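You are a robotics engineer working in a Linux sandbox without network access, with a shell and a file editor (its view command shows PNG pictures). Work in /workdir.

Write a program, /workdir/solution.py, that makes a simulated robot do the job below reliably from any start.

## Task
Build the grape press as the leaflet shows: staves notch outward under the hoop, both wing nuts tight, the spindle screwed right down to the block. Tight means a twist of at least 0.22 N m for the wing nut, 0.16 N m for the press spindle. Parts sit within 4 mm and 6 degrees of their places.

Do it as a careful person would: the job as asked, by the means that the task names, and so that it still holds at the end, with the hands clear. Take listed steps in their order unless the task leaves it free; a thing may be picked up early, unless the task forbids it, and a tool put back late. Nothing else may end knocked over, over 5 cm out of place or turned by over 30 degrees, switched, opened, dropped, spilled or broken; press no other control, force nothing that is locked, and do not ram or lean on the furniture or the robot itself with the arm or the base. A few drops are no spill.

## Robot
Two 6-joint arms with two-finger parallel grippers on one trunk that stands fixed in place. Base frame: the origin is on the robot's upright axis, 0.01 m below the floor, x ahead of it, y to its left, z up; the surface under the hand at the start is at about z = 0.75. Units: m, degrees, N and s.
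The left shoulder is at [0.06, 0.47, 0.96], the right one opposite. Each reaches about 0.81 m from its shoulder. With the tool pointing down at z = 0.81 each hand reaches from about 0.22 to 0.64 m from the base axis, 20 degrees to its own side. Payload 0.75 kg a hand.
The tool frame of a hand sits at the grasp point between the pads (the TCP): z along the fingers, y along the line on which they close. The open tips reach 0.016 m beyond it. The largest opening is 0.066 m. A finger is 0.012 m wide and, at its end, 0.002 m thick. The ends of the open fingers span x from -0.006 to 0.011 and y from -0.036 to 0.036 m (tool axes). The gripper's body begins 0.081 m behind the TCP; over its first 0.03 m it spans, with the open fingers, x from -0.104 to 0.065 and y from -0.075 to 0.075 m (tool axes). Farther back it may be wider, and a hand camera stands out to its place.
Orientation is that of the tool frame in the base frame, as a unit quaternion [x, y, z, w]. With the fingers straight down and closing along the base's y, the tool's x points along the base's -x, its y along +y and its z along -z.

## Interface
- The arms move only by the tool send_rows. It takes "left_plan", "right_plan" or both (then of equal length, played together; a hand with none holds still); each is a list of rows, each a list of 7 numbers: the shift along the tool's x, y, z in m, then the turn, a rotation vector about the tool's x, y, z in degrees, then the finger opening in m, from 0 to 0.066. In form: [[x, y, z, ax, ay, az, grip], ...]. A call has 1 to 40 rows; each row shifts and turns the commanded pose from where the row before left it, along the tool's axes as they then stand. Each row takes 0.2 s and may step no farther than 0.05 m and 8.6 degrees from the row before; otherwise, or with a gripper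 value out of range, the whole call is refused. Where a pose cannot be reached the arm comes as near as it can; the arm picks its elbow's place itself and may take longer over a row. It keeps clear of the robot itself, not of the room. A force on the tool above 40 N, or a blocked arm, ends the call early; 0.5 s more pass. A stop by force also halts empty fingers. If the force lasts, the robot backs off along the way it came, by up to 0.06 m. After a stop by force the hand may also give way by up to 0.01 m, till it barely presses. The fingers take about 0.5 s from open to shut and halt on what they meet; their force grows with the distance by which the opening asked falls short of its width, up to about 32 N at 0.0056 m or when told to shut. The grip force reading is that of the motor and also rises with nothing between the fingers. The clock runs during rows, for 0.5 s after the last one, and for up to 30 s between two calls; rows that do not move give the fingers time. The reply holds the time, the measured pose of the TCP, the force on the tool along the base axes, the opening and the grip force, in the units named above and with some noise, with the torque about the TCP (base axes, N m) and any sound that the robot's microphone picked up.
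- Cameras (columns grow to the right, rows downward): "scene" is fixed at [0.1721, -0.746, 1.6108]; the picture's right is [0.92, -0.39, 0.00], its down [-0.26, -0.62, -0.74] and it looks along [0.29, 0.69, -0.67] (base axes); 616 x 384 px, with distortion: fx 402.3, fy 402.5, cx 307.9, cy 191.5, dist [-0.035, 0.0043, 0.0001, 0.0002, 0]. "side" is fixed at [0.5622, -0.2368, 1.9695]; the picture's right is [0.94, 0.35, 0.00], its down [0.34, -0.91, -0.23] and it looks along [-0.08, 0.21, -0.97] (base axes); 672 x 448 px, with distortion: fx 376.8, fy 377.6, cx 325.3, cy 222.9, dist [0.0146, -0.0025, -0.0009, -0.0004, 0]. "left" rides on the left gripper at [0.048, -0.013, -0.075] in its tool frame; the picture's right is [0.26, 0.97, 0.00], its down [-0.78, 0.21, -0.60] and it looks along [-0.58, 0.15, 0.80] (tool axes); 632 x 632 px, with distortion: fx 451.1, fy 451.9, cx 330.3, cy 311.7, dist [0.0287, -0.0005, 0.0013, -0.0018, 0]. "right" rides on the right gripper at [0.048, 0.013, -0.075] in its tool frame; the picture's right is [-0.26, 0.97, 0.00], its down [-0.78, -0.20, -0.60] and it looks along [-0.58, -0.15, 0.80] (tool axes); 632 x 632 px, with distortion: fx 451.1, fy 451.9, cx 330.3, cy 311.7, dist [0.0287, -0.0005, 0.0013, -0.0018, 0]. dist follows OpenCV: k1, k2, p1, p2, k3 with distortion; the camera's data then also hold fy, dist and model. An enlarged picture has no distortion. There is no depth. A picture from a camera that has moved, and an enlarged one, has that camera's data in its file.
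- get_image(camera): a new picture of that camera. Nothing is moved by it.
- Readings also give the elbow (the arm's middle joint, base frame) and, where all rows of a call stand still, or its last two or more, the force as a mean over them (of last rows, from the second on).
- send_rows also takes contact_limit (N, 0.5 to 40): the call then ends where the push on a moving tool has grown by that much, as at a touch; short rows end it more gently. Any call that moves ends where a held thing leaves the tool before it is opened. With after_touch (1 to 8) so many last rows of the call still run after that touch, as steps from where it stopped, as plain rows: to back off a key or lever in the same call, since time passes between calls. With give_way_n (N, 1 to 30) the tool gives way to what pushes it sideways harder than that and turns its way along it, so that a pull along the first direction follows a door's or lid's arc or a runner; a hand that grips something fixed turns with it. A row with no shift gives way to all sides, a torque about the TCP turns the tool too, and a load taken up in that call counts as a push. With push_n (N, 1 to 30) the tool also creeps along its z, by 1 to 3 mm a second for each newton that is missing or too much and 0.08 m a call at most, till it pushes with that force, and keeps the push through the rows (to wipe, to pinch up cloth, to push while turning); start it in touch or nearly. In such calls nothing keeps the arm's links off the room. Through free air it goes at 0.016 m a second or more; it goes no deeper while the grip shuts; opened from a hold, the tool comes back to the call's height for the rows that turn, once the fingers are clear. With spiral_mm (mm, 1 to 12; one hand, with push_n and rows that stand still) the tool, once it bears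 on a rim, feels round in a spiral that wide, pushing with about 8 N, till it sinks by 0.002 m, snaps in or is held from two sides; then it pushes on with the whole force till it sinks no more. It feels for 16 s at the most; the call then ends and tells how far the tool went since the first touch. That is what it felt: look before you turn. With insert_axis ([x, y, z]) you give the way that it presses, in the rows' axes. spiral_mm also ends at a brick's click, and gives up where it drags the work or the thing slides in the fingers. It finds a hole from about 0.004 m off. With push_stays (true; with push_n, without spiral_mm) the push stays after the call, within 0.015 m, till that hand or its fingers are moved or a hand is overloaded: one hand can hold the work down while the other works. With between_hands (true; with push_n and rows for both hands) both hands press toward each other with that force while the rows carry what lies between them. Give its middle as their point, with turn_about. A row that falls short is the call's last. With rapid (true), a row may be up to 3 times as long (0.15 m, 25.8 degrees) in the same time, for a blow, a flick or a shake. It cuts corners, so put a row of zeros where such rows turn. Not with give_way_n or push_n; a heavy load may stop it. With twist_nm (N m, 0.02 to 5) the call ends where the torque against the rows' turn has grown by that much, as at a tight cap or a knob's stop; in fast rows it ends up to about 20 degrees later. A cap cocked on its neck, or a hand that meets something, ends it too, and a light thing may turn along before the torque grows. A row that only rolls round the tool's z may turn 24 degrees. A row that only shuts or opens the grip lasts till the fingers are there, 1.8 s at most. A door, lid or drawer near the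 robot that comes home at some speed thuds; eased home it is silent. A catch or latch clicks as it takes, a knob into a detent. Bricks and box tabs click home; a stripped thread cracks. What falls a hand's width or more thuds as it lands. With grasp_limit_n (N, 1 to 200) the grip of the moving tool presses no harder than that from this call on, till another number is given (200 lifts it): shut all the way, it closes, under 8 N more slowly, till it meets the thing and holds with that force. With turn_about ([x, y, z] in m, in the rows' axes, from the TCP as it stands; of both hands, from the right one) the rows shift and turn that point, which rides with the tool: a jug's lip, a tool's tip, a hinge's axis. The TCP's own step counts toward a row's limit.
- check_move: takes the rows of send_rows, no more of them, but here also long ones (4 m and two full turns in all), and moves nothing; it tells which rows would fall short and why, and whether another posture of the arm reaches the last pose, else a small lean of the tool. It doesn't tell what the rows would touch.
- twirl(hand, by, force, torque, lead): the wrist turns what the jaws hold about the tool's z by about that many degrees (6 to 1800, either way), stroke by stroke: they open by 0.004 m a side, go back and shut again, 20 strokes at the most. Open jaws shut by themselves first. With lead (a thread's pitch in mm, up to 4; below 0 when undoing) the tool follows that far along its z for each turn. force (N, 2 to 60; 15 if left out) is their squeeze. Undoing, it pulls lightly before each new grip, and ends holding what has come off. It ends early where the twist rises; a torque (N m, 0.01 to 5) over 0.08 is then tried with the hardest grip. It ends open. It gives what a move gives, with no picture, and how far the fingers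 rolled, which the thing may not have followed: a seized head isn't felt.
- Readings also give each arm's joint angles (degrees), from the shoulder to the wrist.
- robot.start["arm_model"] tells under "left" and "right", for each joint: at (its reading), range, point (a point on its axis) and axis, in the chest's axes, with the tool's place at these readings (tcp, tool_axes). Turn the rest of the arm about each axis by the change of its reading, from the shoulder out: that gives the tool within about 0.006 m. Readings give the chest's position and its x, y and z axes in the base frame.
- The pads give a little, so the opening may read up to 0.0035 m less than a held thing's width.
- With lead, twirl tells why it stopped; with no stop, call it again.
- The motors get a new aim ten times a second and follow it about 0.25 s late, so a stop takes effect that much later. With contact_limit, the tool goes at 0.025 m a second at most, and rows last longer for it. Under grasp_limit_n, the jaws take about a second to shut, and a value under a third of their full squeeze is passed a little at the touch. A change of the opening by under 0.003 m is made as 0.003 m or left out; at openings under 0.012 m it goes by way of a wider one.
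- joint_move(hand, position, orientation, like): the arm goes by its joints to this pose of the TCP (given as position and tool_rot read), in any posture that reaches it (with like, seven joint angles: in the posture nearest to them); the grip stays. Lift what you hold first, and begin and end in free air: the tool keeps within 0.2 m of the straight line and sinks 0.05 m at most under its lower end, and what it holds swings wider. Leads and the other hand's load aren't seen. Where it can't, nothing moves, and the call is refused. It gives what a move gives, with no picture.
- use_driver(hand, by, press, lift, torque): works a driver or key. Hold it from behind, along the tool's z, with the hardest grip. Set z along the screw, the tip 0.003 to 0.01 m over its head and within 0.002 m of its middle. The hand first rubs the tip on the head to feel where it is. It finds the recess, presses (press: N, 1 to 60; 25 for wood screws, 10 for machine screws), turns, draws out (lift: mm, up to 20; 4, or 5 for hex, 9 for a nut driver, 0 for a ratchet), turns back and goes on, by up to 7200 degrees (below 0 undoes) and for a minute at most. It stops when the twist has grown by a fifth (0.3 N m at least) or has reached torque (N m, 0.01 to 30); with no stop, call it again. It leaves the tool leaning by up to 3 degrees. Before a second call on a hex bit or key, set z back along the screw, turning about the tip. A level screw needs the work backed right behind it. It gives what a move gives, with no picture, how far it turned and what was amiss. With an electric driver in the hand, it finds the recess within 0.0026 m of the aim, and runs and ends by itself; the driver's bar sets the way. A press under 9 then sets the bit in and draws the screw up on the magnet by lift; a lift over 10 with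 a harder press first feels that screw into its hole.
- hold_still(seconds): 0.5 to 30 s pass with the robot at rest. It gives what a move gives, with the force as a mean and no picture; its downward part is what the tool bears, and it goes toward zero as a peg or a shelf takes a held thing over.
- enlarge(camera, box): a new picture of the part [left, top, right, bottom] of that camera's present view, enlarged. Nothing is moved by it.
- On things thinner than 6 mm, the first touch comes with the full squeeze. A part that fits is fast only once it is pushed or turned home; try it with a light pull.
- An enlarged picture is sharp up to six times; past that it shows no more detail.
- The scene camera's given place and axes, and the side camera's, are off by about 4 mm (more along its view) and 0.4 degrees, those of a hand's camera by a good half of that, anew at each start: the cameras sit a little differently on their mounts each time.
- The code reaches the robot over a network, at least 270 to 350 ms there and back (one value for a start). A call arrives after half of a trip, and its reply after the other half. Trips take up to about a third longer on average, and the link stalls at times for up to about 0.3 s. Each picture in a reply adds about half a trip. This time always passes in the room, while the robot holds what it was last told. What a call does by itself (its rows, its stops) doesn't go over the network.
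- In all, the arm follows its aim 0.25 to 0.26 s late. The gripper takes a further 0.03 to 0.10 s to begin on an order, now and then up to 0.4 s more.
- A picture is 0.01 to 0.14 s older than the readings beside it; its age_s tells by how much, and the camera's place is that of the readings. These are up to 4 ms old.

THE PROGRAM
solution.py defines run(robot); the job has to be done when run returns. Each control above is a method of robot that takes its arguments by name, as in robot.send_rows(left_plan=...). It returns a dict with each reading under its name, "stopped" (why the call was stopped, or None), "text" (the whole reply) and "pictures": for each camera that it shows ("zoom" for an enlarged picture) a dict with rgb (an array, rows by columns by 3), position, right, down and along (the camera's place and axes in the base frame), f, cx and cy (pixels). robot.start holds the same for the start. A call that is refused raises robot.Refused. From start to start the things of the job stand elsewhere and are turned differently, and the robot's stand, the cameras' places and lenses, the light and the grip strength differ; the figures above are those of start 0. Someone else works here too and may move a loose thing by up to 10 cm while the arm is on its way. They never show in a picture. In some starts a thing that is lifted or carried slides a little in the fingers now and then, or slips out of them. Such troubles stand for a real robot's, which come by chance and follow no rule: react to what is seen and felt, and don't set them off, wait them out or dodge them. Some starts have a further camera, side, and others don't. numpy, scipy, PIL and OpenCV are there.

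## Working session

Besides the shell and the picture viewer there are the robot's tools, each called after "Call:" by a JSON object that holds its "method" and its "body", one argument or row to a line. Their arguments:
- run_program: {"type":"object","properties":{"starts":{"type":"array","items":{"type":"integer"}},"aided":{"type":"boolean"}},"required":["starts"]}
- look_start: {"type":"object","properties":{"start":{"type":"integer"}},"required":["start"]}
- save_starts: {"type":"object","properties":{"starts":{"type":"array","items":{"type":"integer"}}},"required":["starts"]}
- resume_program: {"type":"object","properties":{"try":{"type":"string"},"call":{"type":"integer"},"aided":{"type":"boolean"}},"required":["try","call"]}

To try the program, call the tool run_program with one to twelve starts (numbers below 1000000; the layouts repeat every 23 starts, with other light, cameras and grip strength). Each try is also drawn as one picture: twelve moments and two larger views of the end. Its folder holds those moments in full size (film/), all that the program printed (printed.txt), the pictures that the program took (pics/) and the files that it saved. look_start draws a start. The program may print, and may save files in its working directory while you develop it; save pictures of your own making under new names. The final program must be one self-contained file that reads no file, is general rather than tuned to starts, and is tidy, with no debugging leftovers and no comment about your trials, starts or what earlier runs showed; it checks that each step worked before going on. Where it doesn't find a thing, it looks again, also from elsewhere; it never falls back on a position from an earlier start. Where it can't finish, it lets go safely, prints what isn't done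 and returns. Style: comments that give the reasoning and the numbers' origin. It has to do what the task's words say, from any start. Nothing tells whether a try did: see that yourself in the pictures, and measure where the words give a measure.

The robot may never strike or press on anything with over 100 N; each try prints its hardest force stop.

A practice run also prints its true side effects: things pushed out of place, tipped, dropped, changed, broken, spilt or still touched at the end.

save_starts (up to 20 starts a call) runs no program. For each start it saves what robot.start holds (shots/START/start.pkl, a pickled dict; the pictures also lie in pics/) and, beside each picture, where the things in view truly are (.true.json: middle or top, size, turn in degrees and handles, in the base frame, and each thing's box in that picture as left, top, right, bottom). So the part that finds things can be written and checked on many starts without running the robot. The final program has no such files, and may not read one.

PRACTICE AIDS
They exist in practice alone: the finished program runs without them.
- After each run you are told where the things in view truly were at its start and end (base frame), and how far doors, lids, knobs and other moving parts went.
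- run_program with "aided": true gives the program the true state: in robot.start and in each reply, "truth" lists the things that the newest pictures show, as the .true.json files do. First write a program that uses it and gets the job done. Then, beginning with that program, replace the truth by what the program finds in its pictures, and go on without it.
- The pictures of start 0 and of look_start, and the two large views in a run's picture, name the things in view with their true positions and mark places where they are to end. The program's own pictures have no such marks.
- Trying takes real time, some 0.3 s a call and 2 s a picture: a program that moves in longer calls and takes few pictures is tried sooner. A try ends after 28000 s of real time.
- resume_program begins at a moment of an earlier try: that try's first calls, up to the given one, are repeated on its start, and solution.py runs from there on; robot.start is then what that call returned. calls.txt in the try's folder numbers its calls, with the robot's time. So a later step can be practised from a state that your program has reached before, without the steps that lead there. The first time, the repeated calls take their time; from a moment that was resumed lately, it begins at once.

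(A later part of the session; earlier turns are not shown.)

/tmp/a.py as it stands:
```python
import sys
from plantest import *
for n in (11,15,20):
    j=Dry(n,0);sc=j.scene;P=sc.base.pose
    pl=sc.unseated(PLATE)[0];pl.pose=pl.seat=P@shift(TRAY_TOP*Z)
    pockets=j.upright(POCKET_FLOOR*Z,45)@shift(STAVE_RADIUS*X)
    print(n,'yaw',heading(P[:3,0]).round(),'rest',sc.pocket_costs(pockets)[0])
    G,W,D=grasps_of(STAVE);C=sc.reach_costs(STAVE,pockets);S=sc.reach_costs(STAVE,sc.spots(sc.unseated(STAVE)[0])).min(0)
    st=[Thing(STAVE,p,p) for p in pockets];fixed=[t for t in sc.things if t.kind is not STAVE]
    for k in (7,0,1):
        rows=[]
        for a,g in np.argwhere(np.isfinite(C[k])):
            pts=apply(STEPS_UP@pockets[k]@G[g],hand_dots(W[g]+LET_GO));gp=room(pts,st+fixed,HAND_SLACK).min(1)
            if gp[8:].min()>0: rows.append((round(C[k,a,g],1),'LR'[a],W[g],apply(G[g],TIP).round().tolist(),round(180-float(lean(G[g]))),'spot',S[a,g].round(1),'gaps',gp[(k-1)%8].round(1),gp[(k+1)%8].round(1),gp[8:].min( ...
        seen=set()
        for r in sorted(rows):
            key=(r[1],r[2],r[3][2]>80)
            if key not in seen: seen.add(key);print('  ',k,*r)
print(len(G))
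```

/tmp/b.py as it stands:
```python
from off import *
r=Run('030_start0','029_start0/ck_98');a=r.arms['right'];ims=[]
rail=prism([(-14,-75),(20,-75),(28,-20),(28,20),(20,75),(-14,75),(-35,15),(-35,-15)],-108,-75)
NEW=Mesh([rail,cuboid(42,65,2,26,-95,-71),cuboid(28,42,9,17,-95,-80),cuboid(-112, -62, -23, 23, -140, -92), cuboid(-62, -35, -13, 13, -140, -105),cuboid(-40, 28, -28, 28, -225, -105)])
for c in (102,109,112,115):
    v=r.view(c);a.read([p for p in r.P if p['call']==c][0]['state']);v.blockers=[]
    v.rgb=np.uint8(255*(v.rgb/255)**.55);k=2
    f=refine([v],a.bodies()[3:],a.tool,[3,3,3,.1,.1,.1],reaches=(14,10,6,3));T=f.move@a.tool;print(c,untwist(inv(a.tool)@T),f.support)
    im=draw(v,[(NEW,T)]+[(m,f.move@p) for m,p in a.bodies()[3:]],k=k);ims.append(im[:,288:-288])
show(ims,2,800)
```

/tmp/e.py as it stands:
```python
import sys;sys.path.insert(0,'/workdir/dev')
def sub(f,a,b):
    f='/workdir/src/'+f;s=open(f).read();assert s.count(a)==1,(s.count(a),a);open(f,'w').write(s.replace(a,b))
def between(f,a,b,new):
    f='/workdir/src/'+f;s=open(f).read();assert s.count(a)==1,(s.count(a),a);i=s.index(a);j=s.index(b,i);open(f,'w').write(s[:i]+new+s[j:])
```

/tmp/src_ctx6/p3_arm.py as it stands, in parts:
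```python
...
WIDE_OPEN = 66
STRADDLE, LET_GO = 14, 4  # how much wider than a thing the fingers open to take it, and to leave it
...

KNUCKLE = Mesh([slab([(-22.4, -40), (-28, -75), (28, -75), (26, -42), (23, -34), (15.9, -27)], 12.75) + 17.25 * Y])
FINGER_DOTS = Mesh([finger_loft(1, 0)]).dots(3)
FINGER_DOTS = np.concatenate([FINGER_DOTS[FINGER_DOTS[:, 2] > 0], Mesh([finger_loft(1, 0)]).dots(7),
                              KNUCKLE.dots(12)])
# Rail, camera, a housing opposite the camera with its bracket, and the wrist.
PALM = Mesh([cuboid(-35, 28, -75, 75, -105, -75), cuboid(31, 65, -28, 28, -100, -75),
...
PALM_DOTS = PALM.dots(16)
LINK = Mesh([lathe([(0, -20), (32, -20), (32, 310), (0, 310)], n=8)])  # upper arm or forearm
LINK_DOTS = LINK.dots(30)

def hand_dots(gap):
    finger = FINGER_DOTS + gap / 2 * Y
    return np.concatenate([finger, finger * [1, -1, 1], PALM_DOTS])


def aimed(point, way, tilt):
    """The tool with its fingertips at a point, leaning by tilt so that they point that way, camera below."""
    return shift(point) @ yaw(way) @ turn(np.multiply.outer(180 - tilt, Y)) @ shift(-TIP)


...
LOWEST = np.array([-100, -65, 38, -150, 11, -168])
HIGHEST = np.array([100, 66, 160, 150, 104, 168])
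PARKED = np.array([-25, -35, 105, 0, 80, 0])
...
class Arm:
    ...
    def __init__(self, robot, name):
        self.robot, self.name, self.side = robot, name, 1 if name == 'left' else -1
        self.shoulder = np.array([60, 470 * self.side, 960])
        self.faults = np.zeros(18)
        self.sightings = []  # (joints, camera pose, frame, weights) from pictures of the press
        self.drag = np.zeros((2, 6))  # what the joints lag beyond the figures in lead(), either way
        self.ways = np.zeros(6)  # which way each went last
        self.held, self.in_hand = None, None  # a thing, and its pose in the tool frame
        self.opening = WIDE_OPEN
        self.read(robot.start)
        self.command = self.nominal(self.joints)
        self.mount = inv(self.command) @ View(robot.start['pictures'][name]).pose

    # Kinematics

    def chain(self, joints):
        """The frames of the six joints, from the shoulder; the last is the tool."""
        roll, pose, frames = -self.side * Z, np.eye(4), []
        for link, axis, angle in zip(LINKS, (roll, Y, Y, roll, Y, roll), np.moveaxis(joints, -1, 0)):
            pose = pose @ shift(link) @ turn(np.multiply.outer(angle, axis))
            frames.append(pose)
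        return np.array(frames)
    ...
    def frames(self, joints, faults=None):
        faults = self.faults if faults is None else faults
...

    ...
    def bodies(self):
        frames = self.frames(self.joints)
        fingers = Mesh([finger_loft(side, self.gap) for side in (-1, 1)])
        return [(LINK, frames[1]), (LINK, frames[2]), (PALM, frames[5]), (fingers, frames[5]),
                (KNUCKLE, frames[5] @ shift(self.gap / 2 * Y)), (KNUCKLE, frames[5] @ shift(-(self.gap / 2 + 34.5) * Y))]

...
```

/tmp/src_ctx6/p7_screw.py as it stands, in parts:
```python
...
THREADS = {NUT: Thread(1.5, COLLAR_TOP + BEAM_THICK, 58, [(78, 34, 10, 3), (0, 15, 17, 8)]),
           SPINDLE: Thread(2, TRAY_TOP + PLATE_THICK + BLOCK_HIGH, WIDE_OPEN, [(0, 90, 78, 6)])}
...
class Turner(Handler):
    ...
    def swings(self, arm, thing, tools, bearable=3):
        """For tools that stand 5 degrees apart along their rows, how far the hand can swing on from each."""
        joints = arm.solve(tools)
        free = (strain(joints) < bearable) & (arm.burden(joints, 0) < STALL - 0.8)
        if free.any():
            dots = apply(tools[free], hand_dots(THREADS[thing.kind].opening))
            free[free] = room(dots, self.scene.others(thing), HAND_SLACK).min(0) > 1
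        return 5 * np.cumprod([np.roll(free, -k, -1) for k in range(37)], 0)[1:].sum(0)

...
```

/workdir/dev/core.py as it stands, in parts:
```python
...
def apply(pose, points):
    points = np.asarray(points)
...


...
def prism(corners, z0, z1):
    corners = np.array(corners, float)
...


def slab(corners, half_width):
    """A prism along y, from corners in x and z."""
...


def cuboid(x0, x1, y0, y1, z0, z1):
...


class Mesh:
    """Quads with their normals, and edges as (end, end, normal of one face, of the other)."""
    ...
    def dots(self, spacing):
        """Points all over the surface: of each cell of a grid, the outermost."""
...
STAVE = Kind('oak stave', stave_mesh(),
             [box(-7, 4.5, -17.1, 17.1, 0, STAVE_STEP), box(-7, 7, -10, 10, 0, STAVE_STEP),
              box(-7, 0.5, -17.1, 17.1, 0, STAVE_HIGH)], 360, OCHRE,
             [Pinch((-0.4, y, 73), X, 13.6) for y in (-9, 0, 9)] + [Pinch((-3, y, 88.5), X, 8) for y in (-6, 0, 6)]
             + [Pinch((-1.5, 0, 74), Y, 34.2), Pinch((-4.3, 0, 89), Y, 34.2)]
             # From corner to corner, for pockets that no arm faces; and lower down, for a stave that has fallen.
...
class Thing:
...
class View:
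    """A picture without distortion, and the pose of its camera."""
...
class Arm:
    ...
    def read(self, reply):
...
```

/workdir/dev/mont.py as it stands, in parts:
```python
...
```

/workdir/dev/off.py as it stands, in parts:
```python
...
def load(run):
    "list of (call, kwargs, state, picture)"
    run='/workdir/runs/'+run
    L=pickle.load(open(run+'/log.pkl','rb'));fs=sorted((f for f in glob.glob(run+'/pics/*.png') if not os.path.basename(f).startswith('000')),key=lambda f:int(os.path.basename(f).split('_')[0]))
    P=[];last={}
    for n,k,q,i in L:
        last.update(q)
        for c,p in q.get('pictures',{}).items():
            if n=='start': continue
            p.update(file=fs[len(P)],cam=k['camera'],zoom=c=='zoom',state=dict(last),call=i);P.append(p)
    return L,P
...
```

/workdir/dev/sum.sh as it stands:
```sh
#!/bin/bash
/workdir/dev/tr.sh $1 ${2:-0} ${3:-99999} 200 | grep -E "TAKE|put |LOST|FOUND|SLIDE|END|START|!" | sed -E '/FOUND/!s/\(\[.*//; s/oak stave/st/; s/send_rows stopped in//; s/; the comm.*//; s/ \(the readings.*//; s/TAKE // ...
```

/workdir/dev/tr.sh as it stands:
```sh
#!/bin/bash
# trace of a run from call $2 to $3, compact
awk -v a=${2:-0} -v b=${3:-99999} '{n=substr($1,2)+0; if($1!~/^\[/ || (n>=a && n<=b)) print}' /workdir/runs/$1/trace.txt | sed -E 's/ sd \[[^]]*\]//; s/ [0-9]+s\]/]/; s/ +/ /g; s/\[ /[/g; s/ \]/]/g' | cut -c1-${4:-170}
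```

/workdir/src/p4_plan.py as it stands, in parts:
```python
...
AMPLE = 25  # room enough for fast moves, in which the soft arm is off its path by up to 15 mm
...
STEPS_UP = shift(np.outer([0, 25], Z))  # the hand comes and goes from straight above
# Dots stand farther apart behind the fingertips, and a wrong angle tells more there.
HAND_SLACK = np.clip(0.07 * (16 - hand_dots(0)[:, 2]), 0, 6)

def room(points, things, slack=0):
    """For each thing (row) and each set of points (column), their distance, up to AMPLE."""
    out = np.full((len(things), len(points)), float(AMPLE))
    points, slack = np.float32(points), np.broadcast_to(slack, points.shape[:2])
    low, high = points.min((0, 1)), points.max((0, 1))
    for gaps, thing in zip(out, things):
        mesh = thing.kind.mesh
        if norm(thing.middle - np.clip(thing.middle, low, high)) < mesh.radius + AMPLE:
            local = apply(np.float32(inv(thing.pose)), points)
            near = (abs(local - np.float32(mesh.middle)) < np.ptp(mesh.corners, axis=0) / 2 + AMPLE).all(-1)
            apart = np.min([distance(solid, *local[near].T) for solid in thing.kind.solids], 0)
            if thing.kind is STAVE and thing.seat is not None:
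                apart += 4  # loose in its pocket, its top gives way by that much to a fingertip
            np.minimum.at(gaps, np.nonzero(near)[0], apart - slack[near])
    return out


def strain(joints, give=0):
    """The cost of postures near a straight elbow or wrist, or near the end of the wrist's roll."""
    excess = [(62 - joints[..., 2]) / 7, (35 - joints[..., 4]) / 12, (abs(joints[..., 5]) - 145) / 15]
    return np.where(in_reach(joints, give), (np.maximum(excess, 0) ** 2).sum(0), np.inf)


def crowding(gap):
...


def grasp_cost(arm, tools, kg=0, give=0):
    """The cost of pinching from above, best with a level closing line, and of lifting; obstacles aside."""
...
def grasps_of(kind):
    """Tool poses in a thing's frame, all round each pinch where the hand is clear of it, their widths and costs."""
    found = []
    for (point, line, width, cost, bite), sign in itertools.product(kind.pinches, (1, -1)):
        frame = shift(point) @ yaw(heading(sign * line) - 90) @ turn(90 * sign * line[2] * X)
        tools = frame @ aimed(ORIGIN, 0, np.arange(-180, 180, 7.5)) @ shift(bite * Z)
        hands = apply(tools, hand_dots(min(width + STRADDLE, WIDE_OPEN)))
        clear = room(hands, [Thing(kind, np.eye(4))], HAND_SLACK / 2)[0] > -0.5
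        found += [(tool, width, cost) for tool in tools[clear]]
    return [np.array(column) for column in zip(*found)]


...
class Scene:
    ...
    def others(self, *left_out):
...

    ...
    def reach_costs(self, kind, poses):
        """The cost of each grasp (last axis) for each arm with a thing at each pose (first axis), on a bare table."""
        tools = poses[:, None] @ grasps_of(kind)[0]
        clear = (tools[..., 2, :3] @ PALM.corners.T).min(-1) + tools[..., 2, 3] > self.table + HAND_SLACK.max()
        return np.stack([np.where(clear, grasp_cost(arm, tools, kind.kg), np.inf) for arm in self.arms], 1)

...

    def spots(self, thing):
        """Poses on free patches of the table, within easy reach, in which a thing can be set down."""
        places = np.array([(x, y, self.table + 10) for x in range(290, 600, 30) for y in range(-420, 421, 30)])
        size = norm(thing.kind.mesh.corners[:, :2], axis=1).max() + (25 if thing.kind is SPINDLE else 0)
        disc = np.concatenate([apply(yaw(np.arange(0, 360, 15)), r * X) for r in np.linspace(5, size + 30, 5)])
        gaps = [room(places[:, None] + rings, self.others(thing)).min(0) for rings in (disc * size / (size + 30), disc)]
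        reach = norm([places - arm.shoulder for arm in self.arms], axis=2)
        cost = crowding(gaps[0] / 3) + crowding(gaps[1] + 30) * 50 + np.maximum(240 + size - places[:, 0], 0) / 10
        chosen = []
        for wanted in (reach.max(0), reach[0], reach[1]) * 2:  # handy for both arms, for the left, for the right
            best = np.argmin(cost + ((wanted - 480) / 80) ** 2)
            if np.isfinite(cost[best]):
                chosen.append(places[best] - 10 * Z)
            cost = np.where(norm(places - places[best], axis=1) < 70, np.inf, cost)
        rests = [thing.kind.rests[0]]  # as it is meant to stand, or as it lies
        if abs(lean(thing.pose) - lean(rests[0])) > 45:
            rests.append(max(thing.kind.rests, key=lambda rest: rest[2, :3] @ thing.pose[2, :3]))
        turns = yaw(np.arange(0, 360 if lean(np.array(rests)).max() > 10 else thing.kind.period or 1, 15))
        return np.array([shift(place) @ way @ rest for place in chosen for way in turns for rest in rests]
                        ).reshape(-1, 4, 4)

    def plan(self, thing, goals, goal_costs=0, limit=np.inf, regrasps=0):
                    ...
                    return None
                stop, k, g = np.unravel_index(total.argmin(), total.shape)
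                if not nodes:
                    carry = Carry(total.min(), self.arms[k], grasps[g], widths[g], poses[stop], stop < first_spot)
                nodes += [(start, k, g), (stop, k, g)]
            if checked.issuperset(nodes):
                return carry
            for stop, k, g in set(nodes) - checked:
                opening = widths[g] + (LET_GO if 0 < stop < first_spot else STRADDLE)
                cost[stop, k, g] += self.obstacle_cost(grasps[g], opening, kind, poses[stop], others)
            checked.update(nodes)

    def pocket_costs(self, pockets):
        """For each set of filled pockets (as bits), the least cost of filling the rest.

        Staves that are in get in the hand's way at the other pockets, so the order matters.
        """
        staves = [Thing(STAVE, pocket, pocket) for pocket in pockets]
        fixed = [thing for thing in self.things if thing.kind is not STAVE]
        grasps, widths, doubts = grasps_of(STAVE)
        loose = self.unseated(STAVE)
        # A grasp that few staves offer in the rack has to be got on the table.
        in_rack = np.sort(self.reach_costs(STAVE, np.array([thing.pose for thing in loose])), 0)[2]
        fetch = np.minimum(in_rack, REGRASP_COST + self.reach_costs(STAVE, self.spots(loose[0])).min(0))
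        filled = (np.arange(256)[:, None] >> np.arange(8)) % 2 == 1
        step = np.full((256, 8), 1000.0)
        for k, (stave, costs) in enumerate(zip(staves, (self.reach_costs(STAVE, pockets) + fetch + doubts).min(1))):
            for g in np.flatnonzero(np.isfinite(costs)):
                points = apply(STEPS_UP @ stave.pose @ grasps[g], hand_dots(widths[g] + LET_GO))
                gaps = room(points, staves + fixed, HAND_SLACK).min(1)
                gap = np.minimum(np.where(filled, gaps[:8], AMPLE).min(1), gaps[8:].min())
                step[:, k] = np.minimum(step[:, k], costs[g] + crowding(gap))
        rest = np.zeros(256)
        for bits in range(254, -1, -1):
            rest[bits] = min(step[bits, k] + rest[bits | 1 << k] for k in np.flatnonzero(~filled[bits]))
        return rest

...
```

View /tmp/m.png

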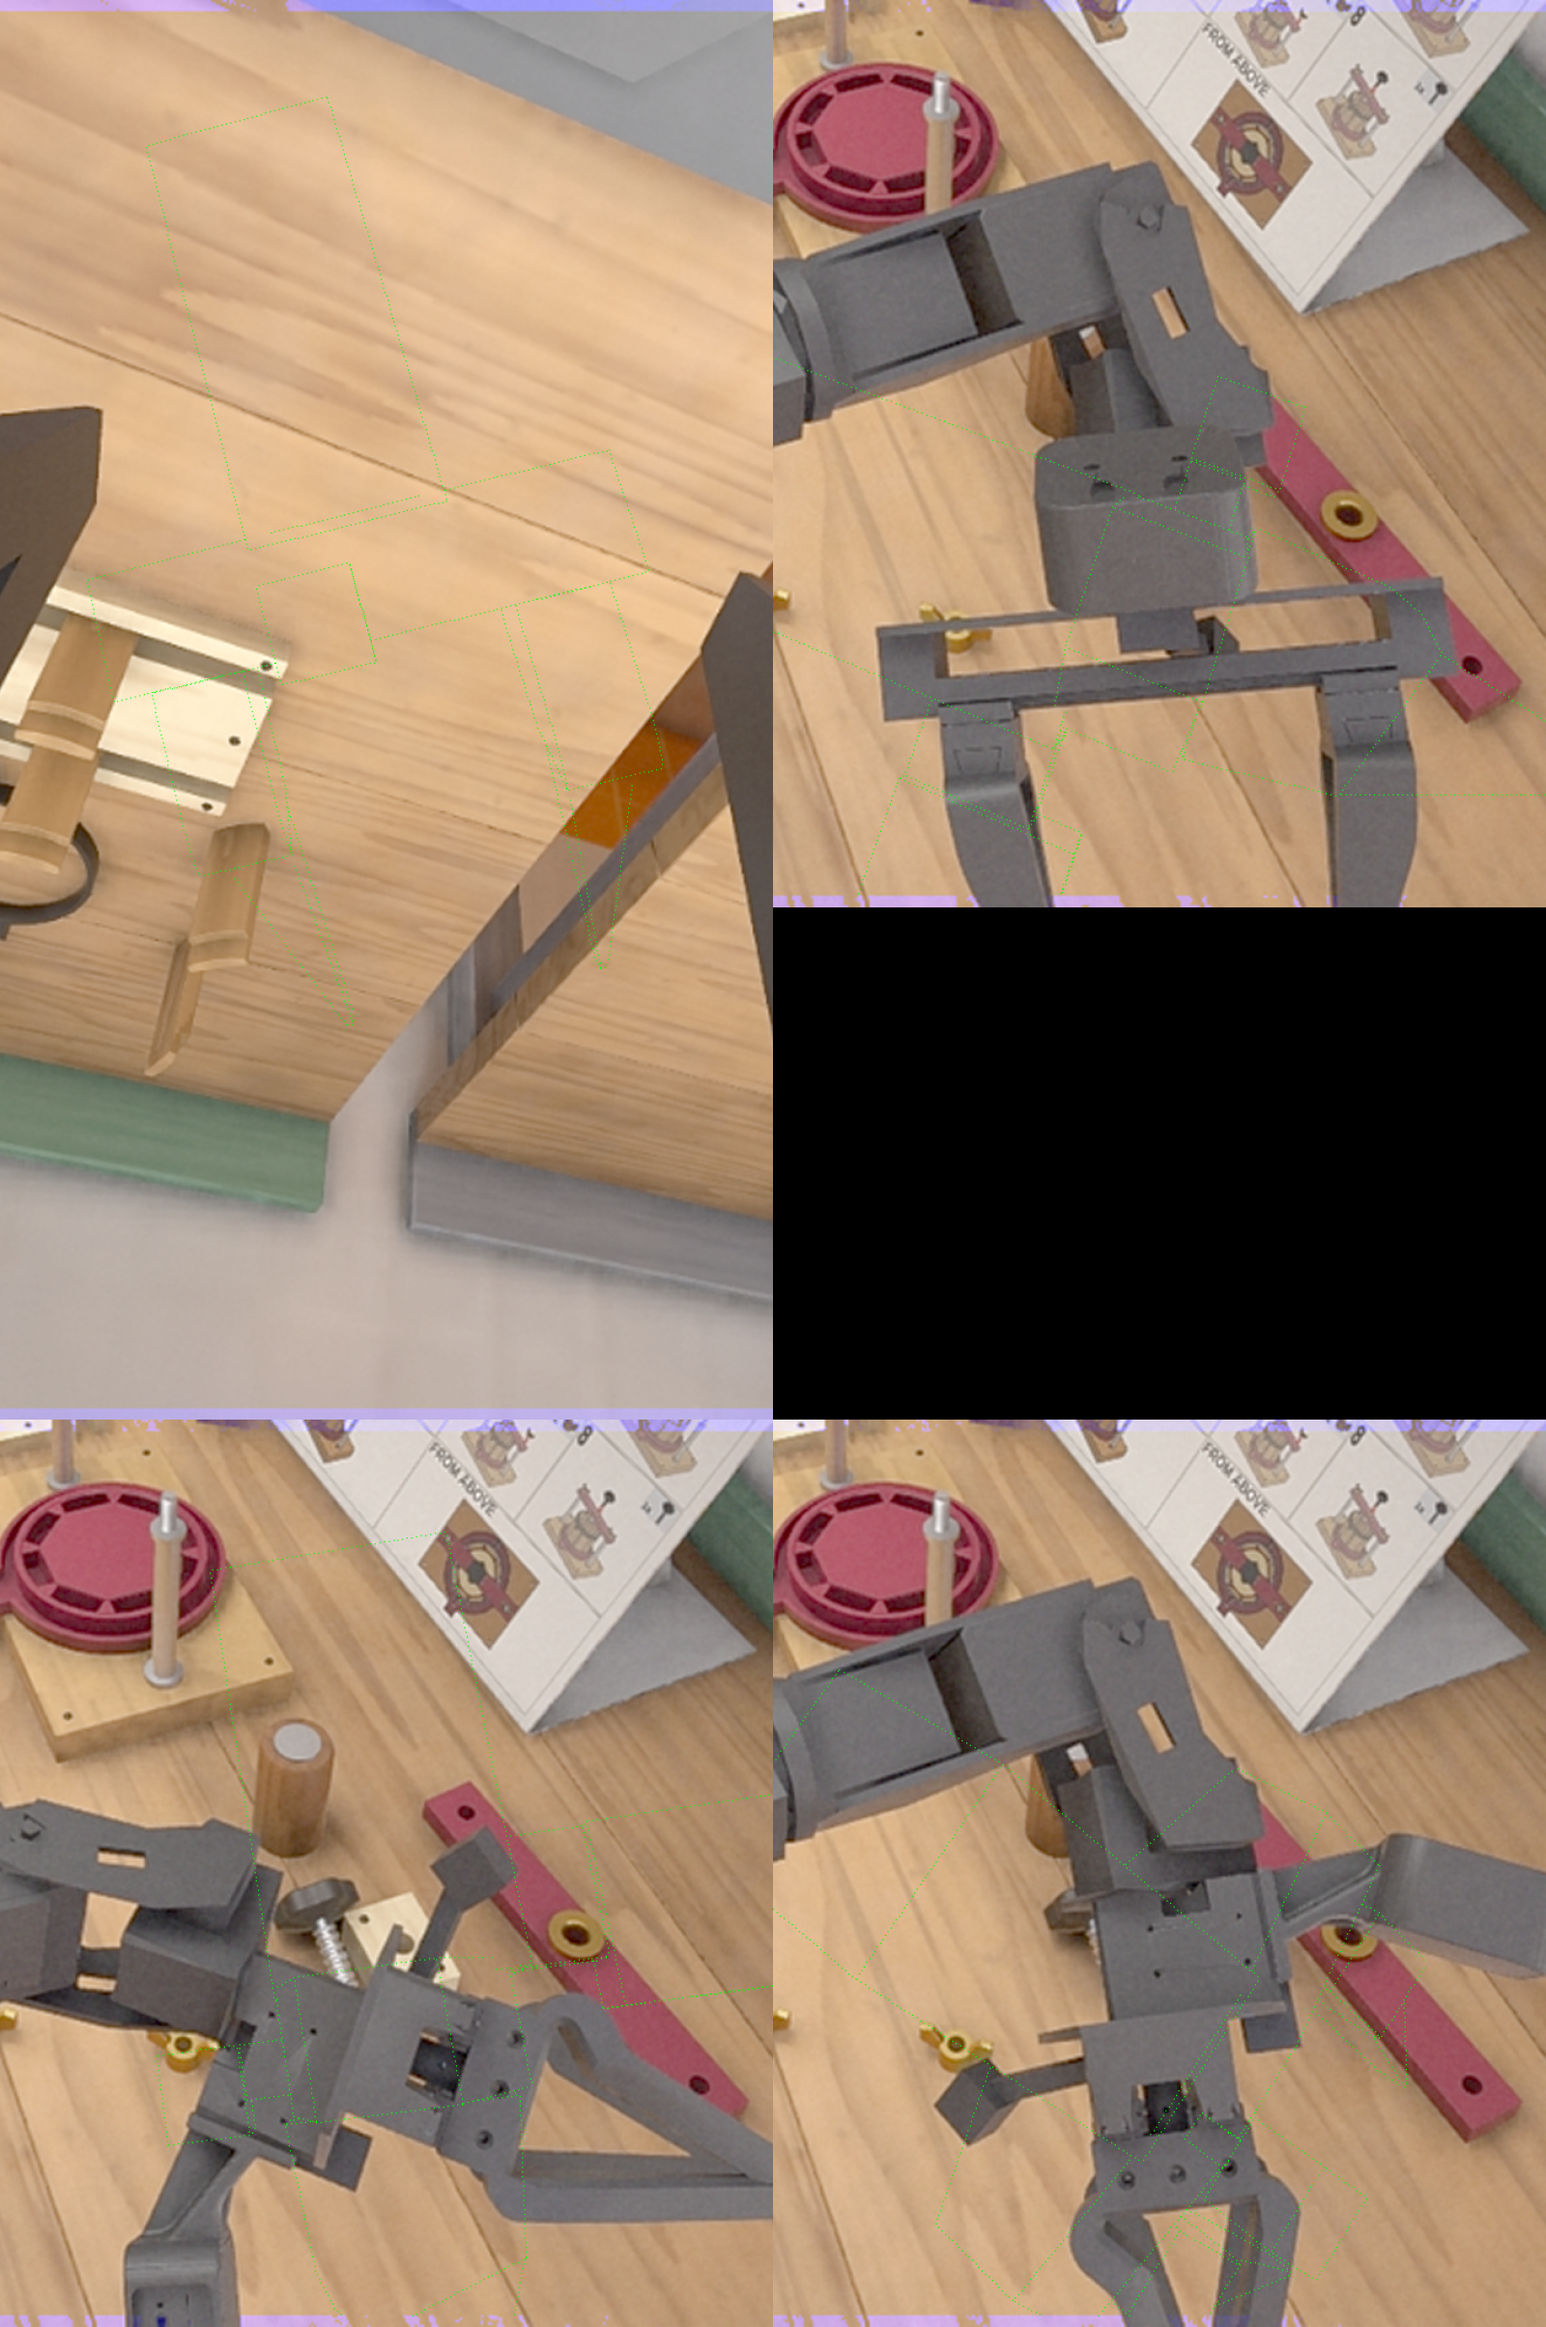

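```bash
cd /workdir; rm -f /tmp/m.png; ls runs/030_start0/pics | head -20 | tr '\n' ' '; python3 - <<'E'
s=open('/workdir/dev/off.py').read()
s=s.replace("    P=[];last={}\n","    P=[];last={}\n    if L[0][2]['clock']>1: fs=fs[len(L[0][2]['pictures']):]\n")
open('/workdir/dev/off.py','w').write(s)
E
sed -i 's/show(ims,2,800)/show(ims,2,640)/' /tmp/b.py; dev/py /tmp/b.py
```

```text
120_left.json 120_left.png 125_zoom.json 125_zoom.png 129_zoom.json 129_zoom.png 134_zoom.json 134_zoom.png 138_zoom.json 138_zoom.png 141_zoom.json 141_zoom.png 102 [-8.28 -1.17  0.93  0.03  0.08  0.04] 0.42908856
109 [-0.52  3.61  0.56  0.06  0.05  0.01] 0.3861023
112 [-0.83 -0.31  0.69 -0.01  0.01  0.  ] 0.2229908
115 [ 1.92  0.72  0.21 -0.03 -0.05 -0.  ] 0.30669075
```

View /tmp/m.png

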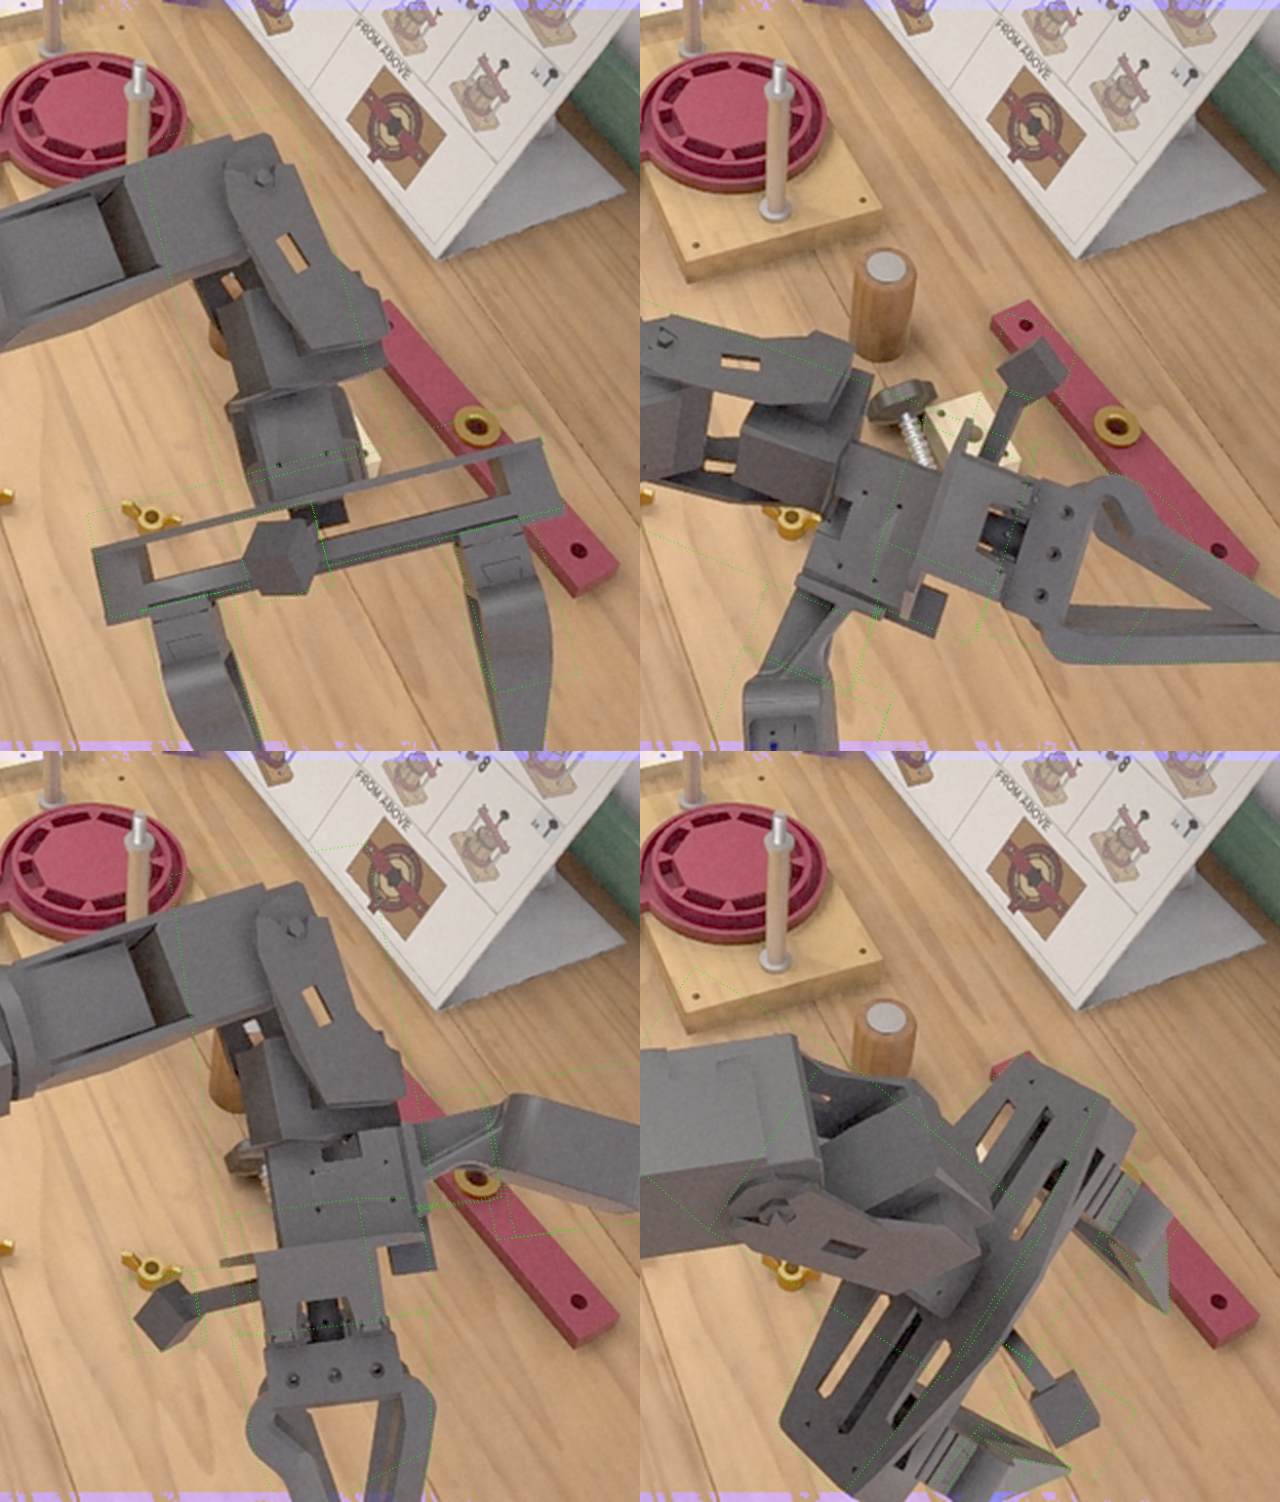

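```bash
cd /workdir; grep -n "hand_dots\|PALM" src/*.py | cut -c1-150 | wc -l; cat > /tmp/c.py <<'E'
exec(open('/tmp/e.py').read())
import re,glob
f='p3_arm.py'
between(f,'KNUCKLE = ','FINGER_DOTS = Mesh','''KNUCKLE = Mesh([slab([(-22.4, -40), (-27, -48), (-19, -75), (19, -75), (27, -48), (26, -42), (23, -34), (15.9, -27)],
                     11.25) + 15.75 * Y])
''')
between(f,'# Rail, camera, a housing','LINK = Mesh','''# Rail, wrist, and a housing opposite the camera with its bracket.
PALM = [prism([(-17, -75), (17, -75), (31, -13), (31, 13), (17, 75), (-17, 75), (-34, 13), (-34, -13)], -100, -75),
        cuboid(-36, 30, -30, 30, -220, -100), cuboid(-112, -62, -23, 23, -140, -92), cuboid(-62, -35, -13, 13, -140, -105)]
''')
between(f,'def hand_dots(','def aimed(','''def finger_dots(gap):
    finger = FINGER_DOTS + min(gap, WIDE_OPEN) / 2 * Y
    return np.concatenate([finger, finger * [1, -1, 1]])


''')
sub(f,"""View(robot.start['pictures'][name]).pose

    # Kinematics
""","""View(robot.start['pictures'][name]).pose
        self.palm = Mesh(PALM + [cuboid(31, 65, -11, 11, -94, -73) + self.mount[1, 3] * Y])  # with the camera
        self.palm_dots = np.concatenate([self.palm.dots(14), self.palm.corners])

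    # Kinematics

    def hand(self, gap):
        \"\"\"Dots all over the hand.\"\"\"
        return np.concatenate([finger_dots(gap), self.palm_dots])
""")
sub(f,"(PALM, frames[5])","(self.palm, frames[5])")
sub(f,"self.gap / 2 + 34.5","self.gap / 2 + 31.5")
sub(f,"[100, 66, 160","[100, 68, 160")
f='p4_plan.py'
between(f,"# Dots stand farther apart","def room(","""

""")
sub(f,"def strain(",'''def slack_of(hand):
    """The room that dots of the hand need: behind the fingertips they stand farther apart, and a wrong angle tells more."""
    return np.clip(0.07 * (16 - hand[:, 2]), 0, 6)


def strain(''')
sub(f,"""        hands = apply(tools, hand_dots(min(width + STRADDLE, WIDE_OPEN)))
        clear = room(hands, [Thing(kind, np.eye(4))], HAND_SLACK / 2)[0] > -0.5
""","""        clear = room(apply(tools, finger_dots(width + STRADDLE)), [Thing(kind, np.eye(4))])[0] > 0
""")
sub(f,"where the hand is clear","where the fingers are clear")
between(f,"        clear = (tools[..., 2, :3] @ PALM","    def spots(","""        lows = [(tools[..., 2, :3] @ arm.palm.corners.T).min(-1) + tools[..., 2, 3] for arm in self.arms]
        return np.stack([np.where(low > self.table + 6, grasp_cost(arm, tools, kind.kg), np.inf)
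                         for arm, low in zip(self.arms, lows)], 1)

    def obstacle_cost(self, hand, grasp, kind, pose, others):
        points, slack = apply(STEPS_UP @ pose @ grasp, hand), slack_of(hand)
        if min(room(points, [Thing(kind, pose)], slack / 2).min(), (points[0, :, 2] - slack).min() - self.table) < -0.5:
            return np.inf
        return float(crowding(room(points, others, slack).min()))

""")
sub(f,"""                opening = widths[g] + (LET_GO if 0 < stop < first_spot else STRADDLE)
                cost[stop, k, g] += self.obstacle_cost(grasps[g], opening, kind, poses[stop], others)
""","""                hand = self.arms[k].hand(widths[g] + (LET_GO if 0 < stop < first_spot else STRADDLE))
                cost[stop, k, g] += self.obstacle_cost(hand, grasps[g], kind, poses[stop], others)
""")
between(f,"        for k, (stave, costs) in","        rest = np.zeros(256)","""        costs = self.reach_costs(STAVE, pockets) + fetch + doubts
        for k, arm, g in np.argwhere(np.isfinite(costs)):
            hand = self.arms[arm].hand(widths[g] + LET_GO)
            gaps = room(apply(STEPS_UP @ pockets[k] @ grasps[g], hand), staves + fixed, slack_of(hand)).min(1)
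            gap = np.minimum(np.where(filled, gaps[:8], AMPLE).min(1), gaps[8:].min())
            step[:, k] = np.minimum(step[:, k], costs[k, arm, g] + crowding(gap))
""")
sub(f,"A grasp that few staves offer in the rack has to be got on the table.","A grasp that few staves offer where they stand has to be got on a free spot.")
s=open('/workdir/src/'+f).read().replace('in_rack','at_once');open('/workdir/src/'+f,'w').write(s)
f='p7_screw.py'
sub(f,"""            dots = apply(tools[free], hand_dots(THREADS[thing.kind].opening))
            free[free] = room(dots, self.scene.others(thing), HAND_SLACK).min(0) > 1
""","""            hand = arm.hand(THREADS[thing.kind].opening)
            free[free] = room(apply(tools[free], hand), self.scene.others(thing), slack_of(hand)).min(0) > 1
""")
for f in glob.glob('/workdir/src/*.py'):
    s=open(f).read().replace('hand_dots(','arm.hand(');open(f,'w').write(s)
E
python3 /tmp/c.py && python3 dev/build.py; sed -i 's/pts=apply(STEPS_UP@pockets\[k\]@G\[g\],hand_dots(W\[g\]+LET_GO));gp=room(pts,st+fixed,HAND_SLACK)/h=j.arms[a].hand(W[g]+LET_GO);pts=apply(STEPS_UP@pockets[k]@G[g],h);gp=room(pts,st+fixed,slack_of(h))/' /tmp/a.py; dev/py /tmp/a.py
```

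```text
16
11 yaw 4.0 rest 63.72833307910291
   7 8.4 L 34.2 [-4.0, 0.0, 89.0] 60 spot 0.7 gaps 2.3 2.3 2.8 press base
   7 9.7 L 34.2 [-2.0, 0.0, 74.0] 60 spot 0.7 gaps -0.6 -0.6 5.4 press base
   0 2.1 R 34.2 [-4.0, 0.0, 89.0] 75 spot 1.7 gaps 2.1 2.1 17.1 pressing plate
   0 2.5 R 34.2 [-2.0, 0.0, 74.0] 75 spot 1.7 gaps 1.1 1.1 1.9 pressing plate
   1 2.6 R 34.2 [-4.0, 0.0, 89.0] 52 spot 0.4 gaps 2.2 2.2 14.0 press base
   1 3.0 R 34.2 [-2.0, 0.0, 74.0] 52 spot 0.4 gaps -1.0 -1.0 11.2 press base
   1 3.2 R 36.0 [4.0, -2.0, 67.0] 52 spot 0.4 gaps 0.1 -2.0 18.6 pressing plate
15 yaw -2.0 rest 64.34326417814864
   7 8.3 L 34.2 [-4.0, 0.0, 89.0] 60 spot 0.7 gaps 2.3 2.3 2.8 press base
   7 9.4 L 34.2 [-2.0, 0.0, 74.0] 60 spot 0.7 gaps -0.6 -0.6 5.4 press base
   7 10.7 L 36.0 [5.0, 2.0, 68.0] 68 spot 1.1 gaps -1.5 2.0 6.2 pressing plate
   0 2.7 R 34.2 [-4.0, 0.0, 89.0] 75 spot 1.7 gaps 2.1 2.1 17.1 pressing plate
   0 3.2 R 34.2 [-2.0, 0.0, 74.0] 75 spot 1.7 gaps 1.1 1.1 1.9 pressing plate
   1 2.3 R 36.0 [4.0, -2.0, 68.0] 60 spot 0.7 gaps 1.5 -1.5 12.6 pressing plate
   1 2.7 R 34.2 [-4.0, 0.0, 89.0] 52 spot 0.4 gaps 2.2 2.2 14.0 press base
   1 3.0 R 34.2 [-2.0, 0.0, 74.0] 52 spot 0.4 gaps -1.0 -1.0 11.2 press base
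20 yaw 7.0 rest 3035.910724364969
1536
```

```bash
cd /workdir; cat > /tmp/b.py <<'E'
from off import *
R=[]
for run in ('029_start0','029_start2','029_start3','029_start6','029_start20','026_start1','026_start0'):
    L,P=load(run)
    for n,k,q,i in L:
        if n=='send_rows':
            h='left' if 'left_plan' in k else 'right';j=q[h+'_joint angles'];R.append((j[3],j[1],j[5],norm(q[h+'_contact_force']),q['stopped'] is not None and 'force' in str(q['stopped']),30<q[h+'_finger_gap']*1000<32.5))
R=np.array(R)
for lo in range(28,70,4):
    m=(R[:,0]>=lo)&(R[:,0]<lo+4)&(R[:,5]==0)
    if m.any(): print(lo,m.sum(),'F pct',np.percentile(R[m,3],[50,90,100]).round(),'stops',R[m,4].sum(),'max sh',R[m,1].max())
E
dev/py /tmp/b.py; dev/sum.sh 029_start0 100 540; dev/sum.sh 029_start20 | head -12
```

```text
28 1 F pct [8. 8. 8.] stops 0.0 max sh 53.1
32 15 F pct [19. 34. 39.] stops 0.0 max sh 53.8
36 12 F pct [ 9. 34. 37.] stops 0.0 max sh 54.3
40 46 F pct [17. 34. 38.] stops 0.0 max sh 56.7
44 50 F pct [15. 30. 38.] stops 0.0 max sh 64.2
48 293 F pct [20. 28. 36.] stops 0.0 max sh 63.9
52 268 F pct [14. 26. 34.] stops 0.0 max sh 64.4
56 240 F pct [10. 26. 33.] stops 0.0 max sh 61.3
60 346 F pct [ 9. 23. 29.] stops 0.0 max sh 58.4
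64 375 F pct [11. 23. 31.] stops 0.0 max sh 55.7
68 280 F pct [11. 22. 25.] stops 0.0 max sh 52.3

[102] pressing plate left 24 [0. 0. 28.] tilt 30 cost 0.1 goal 0 at [-171.6 -113.8 0.4 0.1 2.9]  >15
[137] st left 34.2 [-4.3 0. 89.] tilt 30 cost 8.1 goal 7 at [-126.8 173. 0.3 0.5 57.3]  >25
[184] st left 34.2 [-4.3 0. 89.] tilt 20 cost 8.1 goal 3 at [93.7 453. 0.2 0.3 -141.5]  >18
[220] st left 13.6 [-0.4 -9. 73.] tilt 40 cost 8.2 goal 6 at [-44.1 342.8 -0.8 0.2 -179.9]  >20
[260] st left 8.0 [-3. 6. 88.5] tilt 30 cost 8.1 goal 4 at [45.8 342.9 -0.5 0.1 179.7]  >19
[299] st left 8.0 [-3. 6. 88.5] tilt 31 cost 9.6 goal 5 at [-43.8 275.7 -1. 0.6 179.4]  >21
[339] st left 8.0 [-3. 0. 88.5] tilt 30 cost 10.1 goal 2 at [155.2 169.8 -0.6 0.1 59.2]  >22
[379] st left 8.0 [-3. 6. 88.5] tilt 10 cost 10.2 goal 1 at [45.7 276.8 -0.3 0.1 179.9]  >74
[471] st left 8.0 [-3. -6. 88.5] tilt 40 cost 7.1 goal 0 at [222.3 455.7 -2.1 0.1 77.1]  >25
[517] LOST st [55.4 -0. 36.2 0.8 -0.5] ['leave']
[532] FOUND st [55.4 -0.9 35.4 0.2 0.1] ([0.55, 0.04, 0.83], -3.0, 0, [0.78, 0.88])
[536] iron hoop left 7.8 [-73. 0. 7.] tilt 20 cost 0.4 goal 0 at [171.2 316.1 0.2 0.2 10.9] 

[104] pressing plate right 24 [0. 0. 28.] tilt 50 cost 2.2 goal 3 at [-124.3 -172.8 -0.3 0.2 -2.9]  >20
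[145] st left 34.2 [-4.3 0. 89.] tilt 40 cost 1000.7 goal 3 at [-152.7 360.7 0.4 0.5 96.8]  >21
[186] st left 34.2 [-1.5 -0. 74.] tilt 70 cost 1001.2 goal 2 at [-113.1 510.5 1.3 0.4 -107.8]  >35
[240] st left 8.0 [-3. -6. 88.5] tilt 60 cost 1003.7 goal 5 at [-43.1 273. -1.3 0.3 178.4]  >9
[270] st right 34.2 [-4.3 0. 89.] tilt 40 cost 996.3 goal 5 at [-310.7 -64.2 0.5 0.5 158.5]  >23
[314] st left 8.0 [-3. 6. 88.5] tilt 30 cost 1004.4 goal None at [132.4 446.1 0.2 0.1 106.9]  >10
[341] st right 8.0 [-3. 6. 88.5] tilt 50 cost 996.3 goal 6 at [-324.5 58. -0.6 0.1 53.]  >21
[383] st left 34.2 [-4.3 0. 89.] tilt 30 cost 1004.5 goal None at [-78.3 255.6 1.5 0.4 18.4]  >9
[410] st right 34.2 [-1.5 0. 74.] tilt 50 cost 996.5 goal 4 at [-308.6 -64.1 0.3 0.3 -83.3]  >19
[449] st left 34.2 [-4.3 0. 89.] tilt 30 cost 0.1 goal None at [43.2 277.5 0.7 0.1 179.8]  >11
[477] st left 34.2 [-1.5 0. 74.] tilt 30 cost 0.1 goal None at [-324.8 60.3 0.4 0.3 22.8]  >8
```

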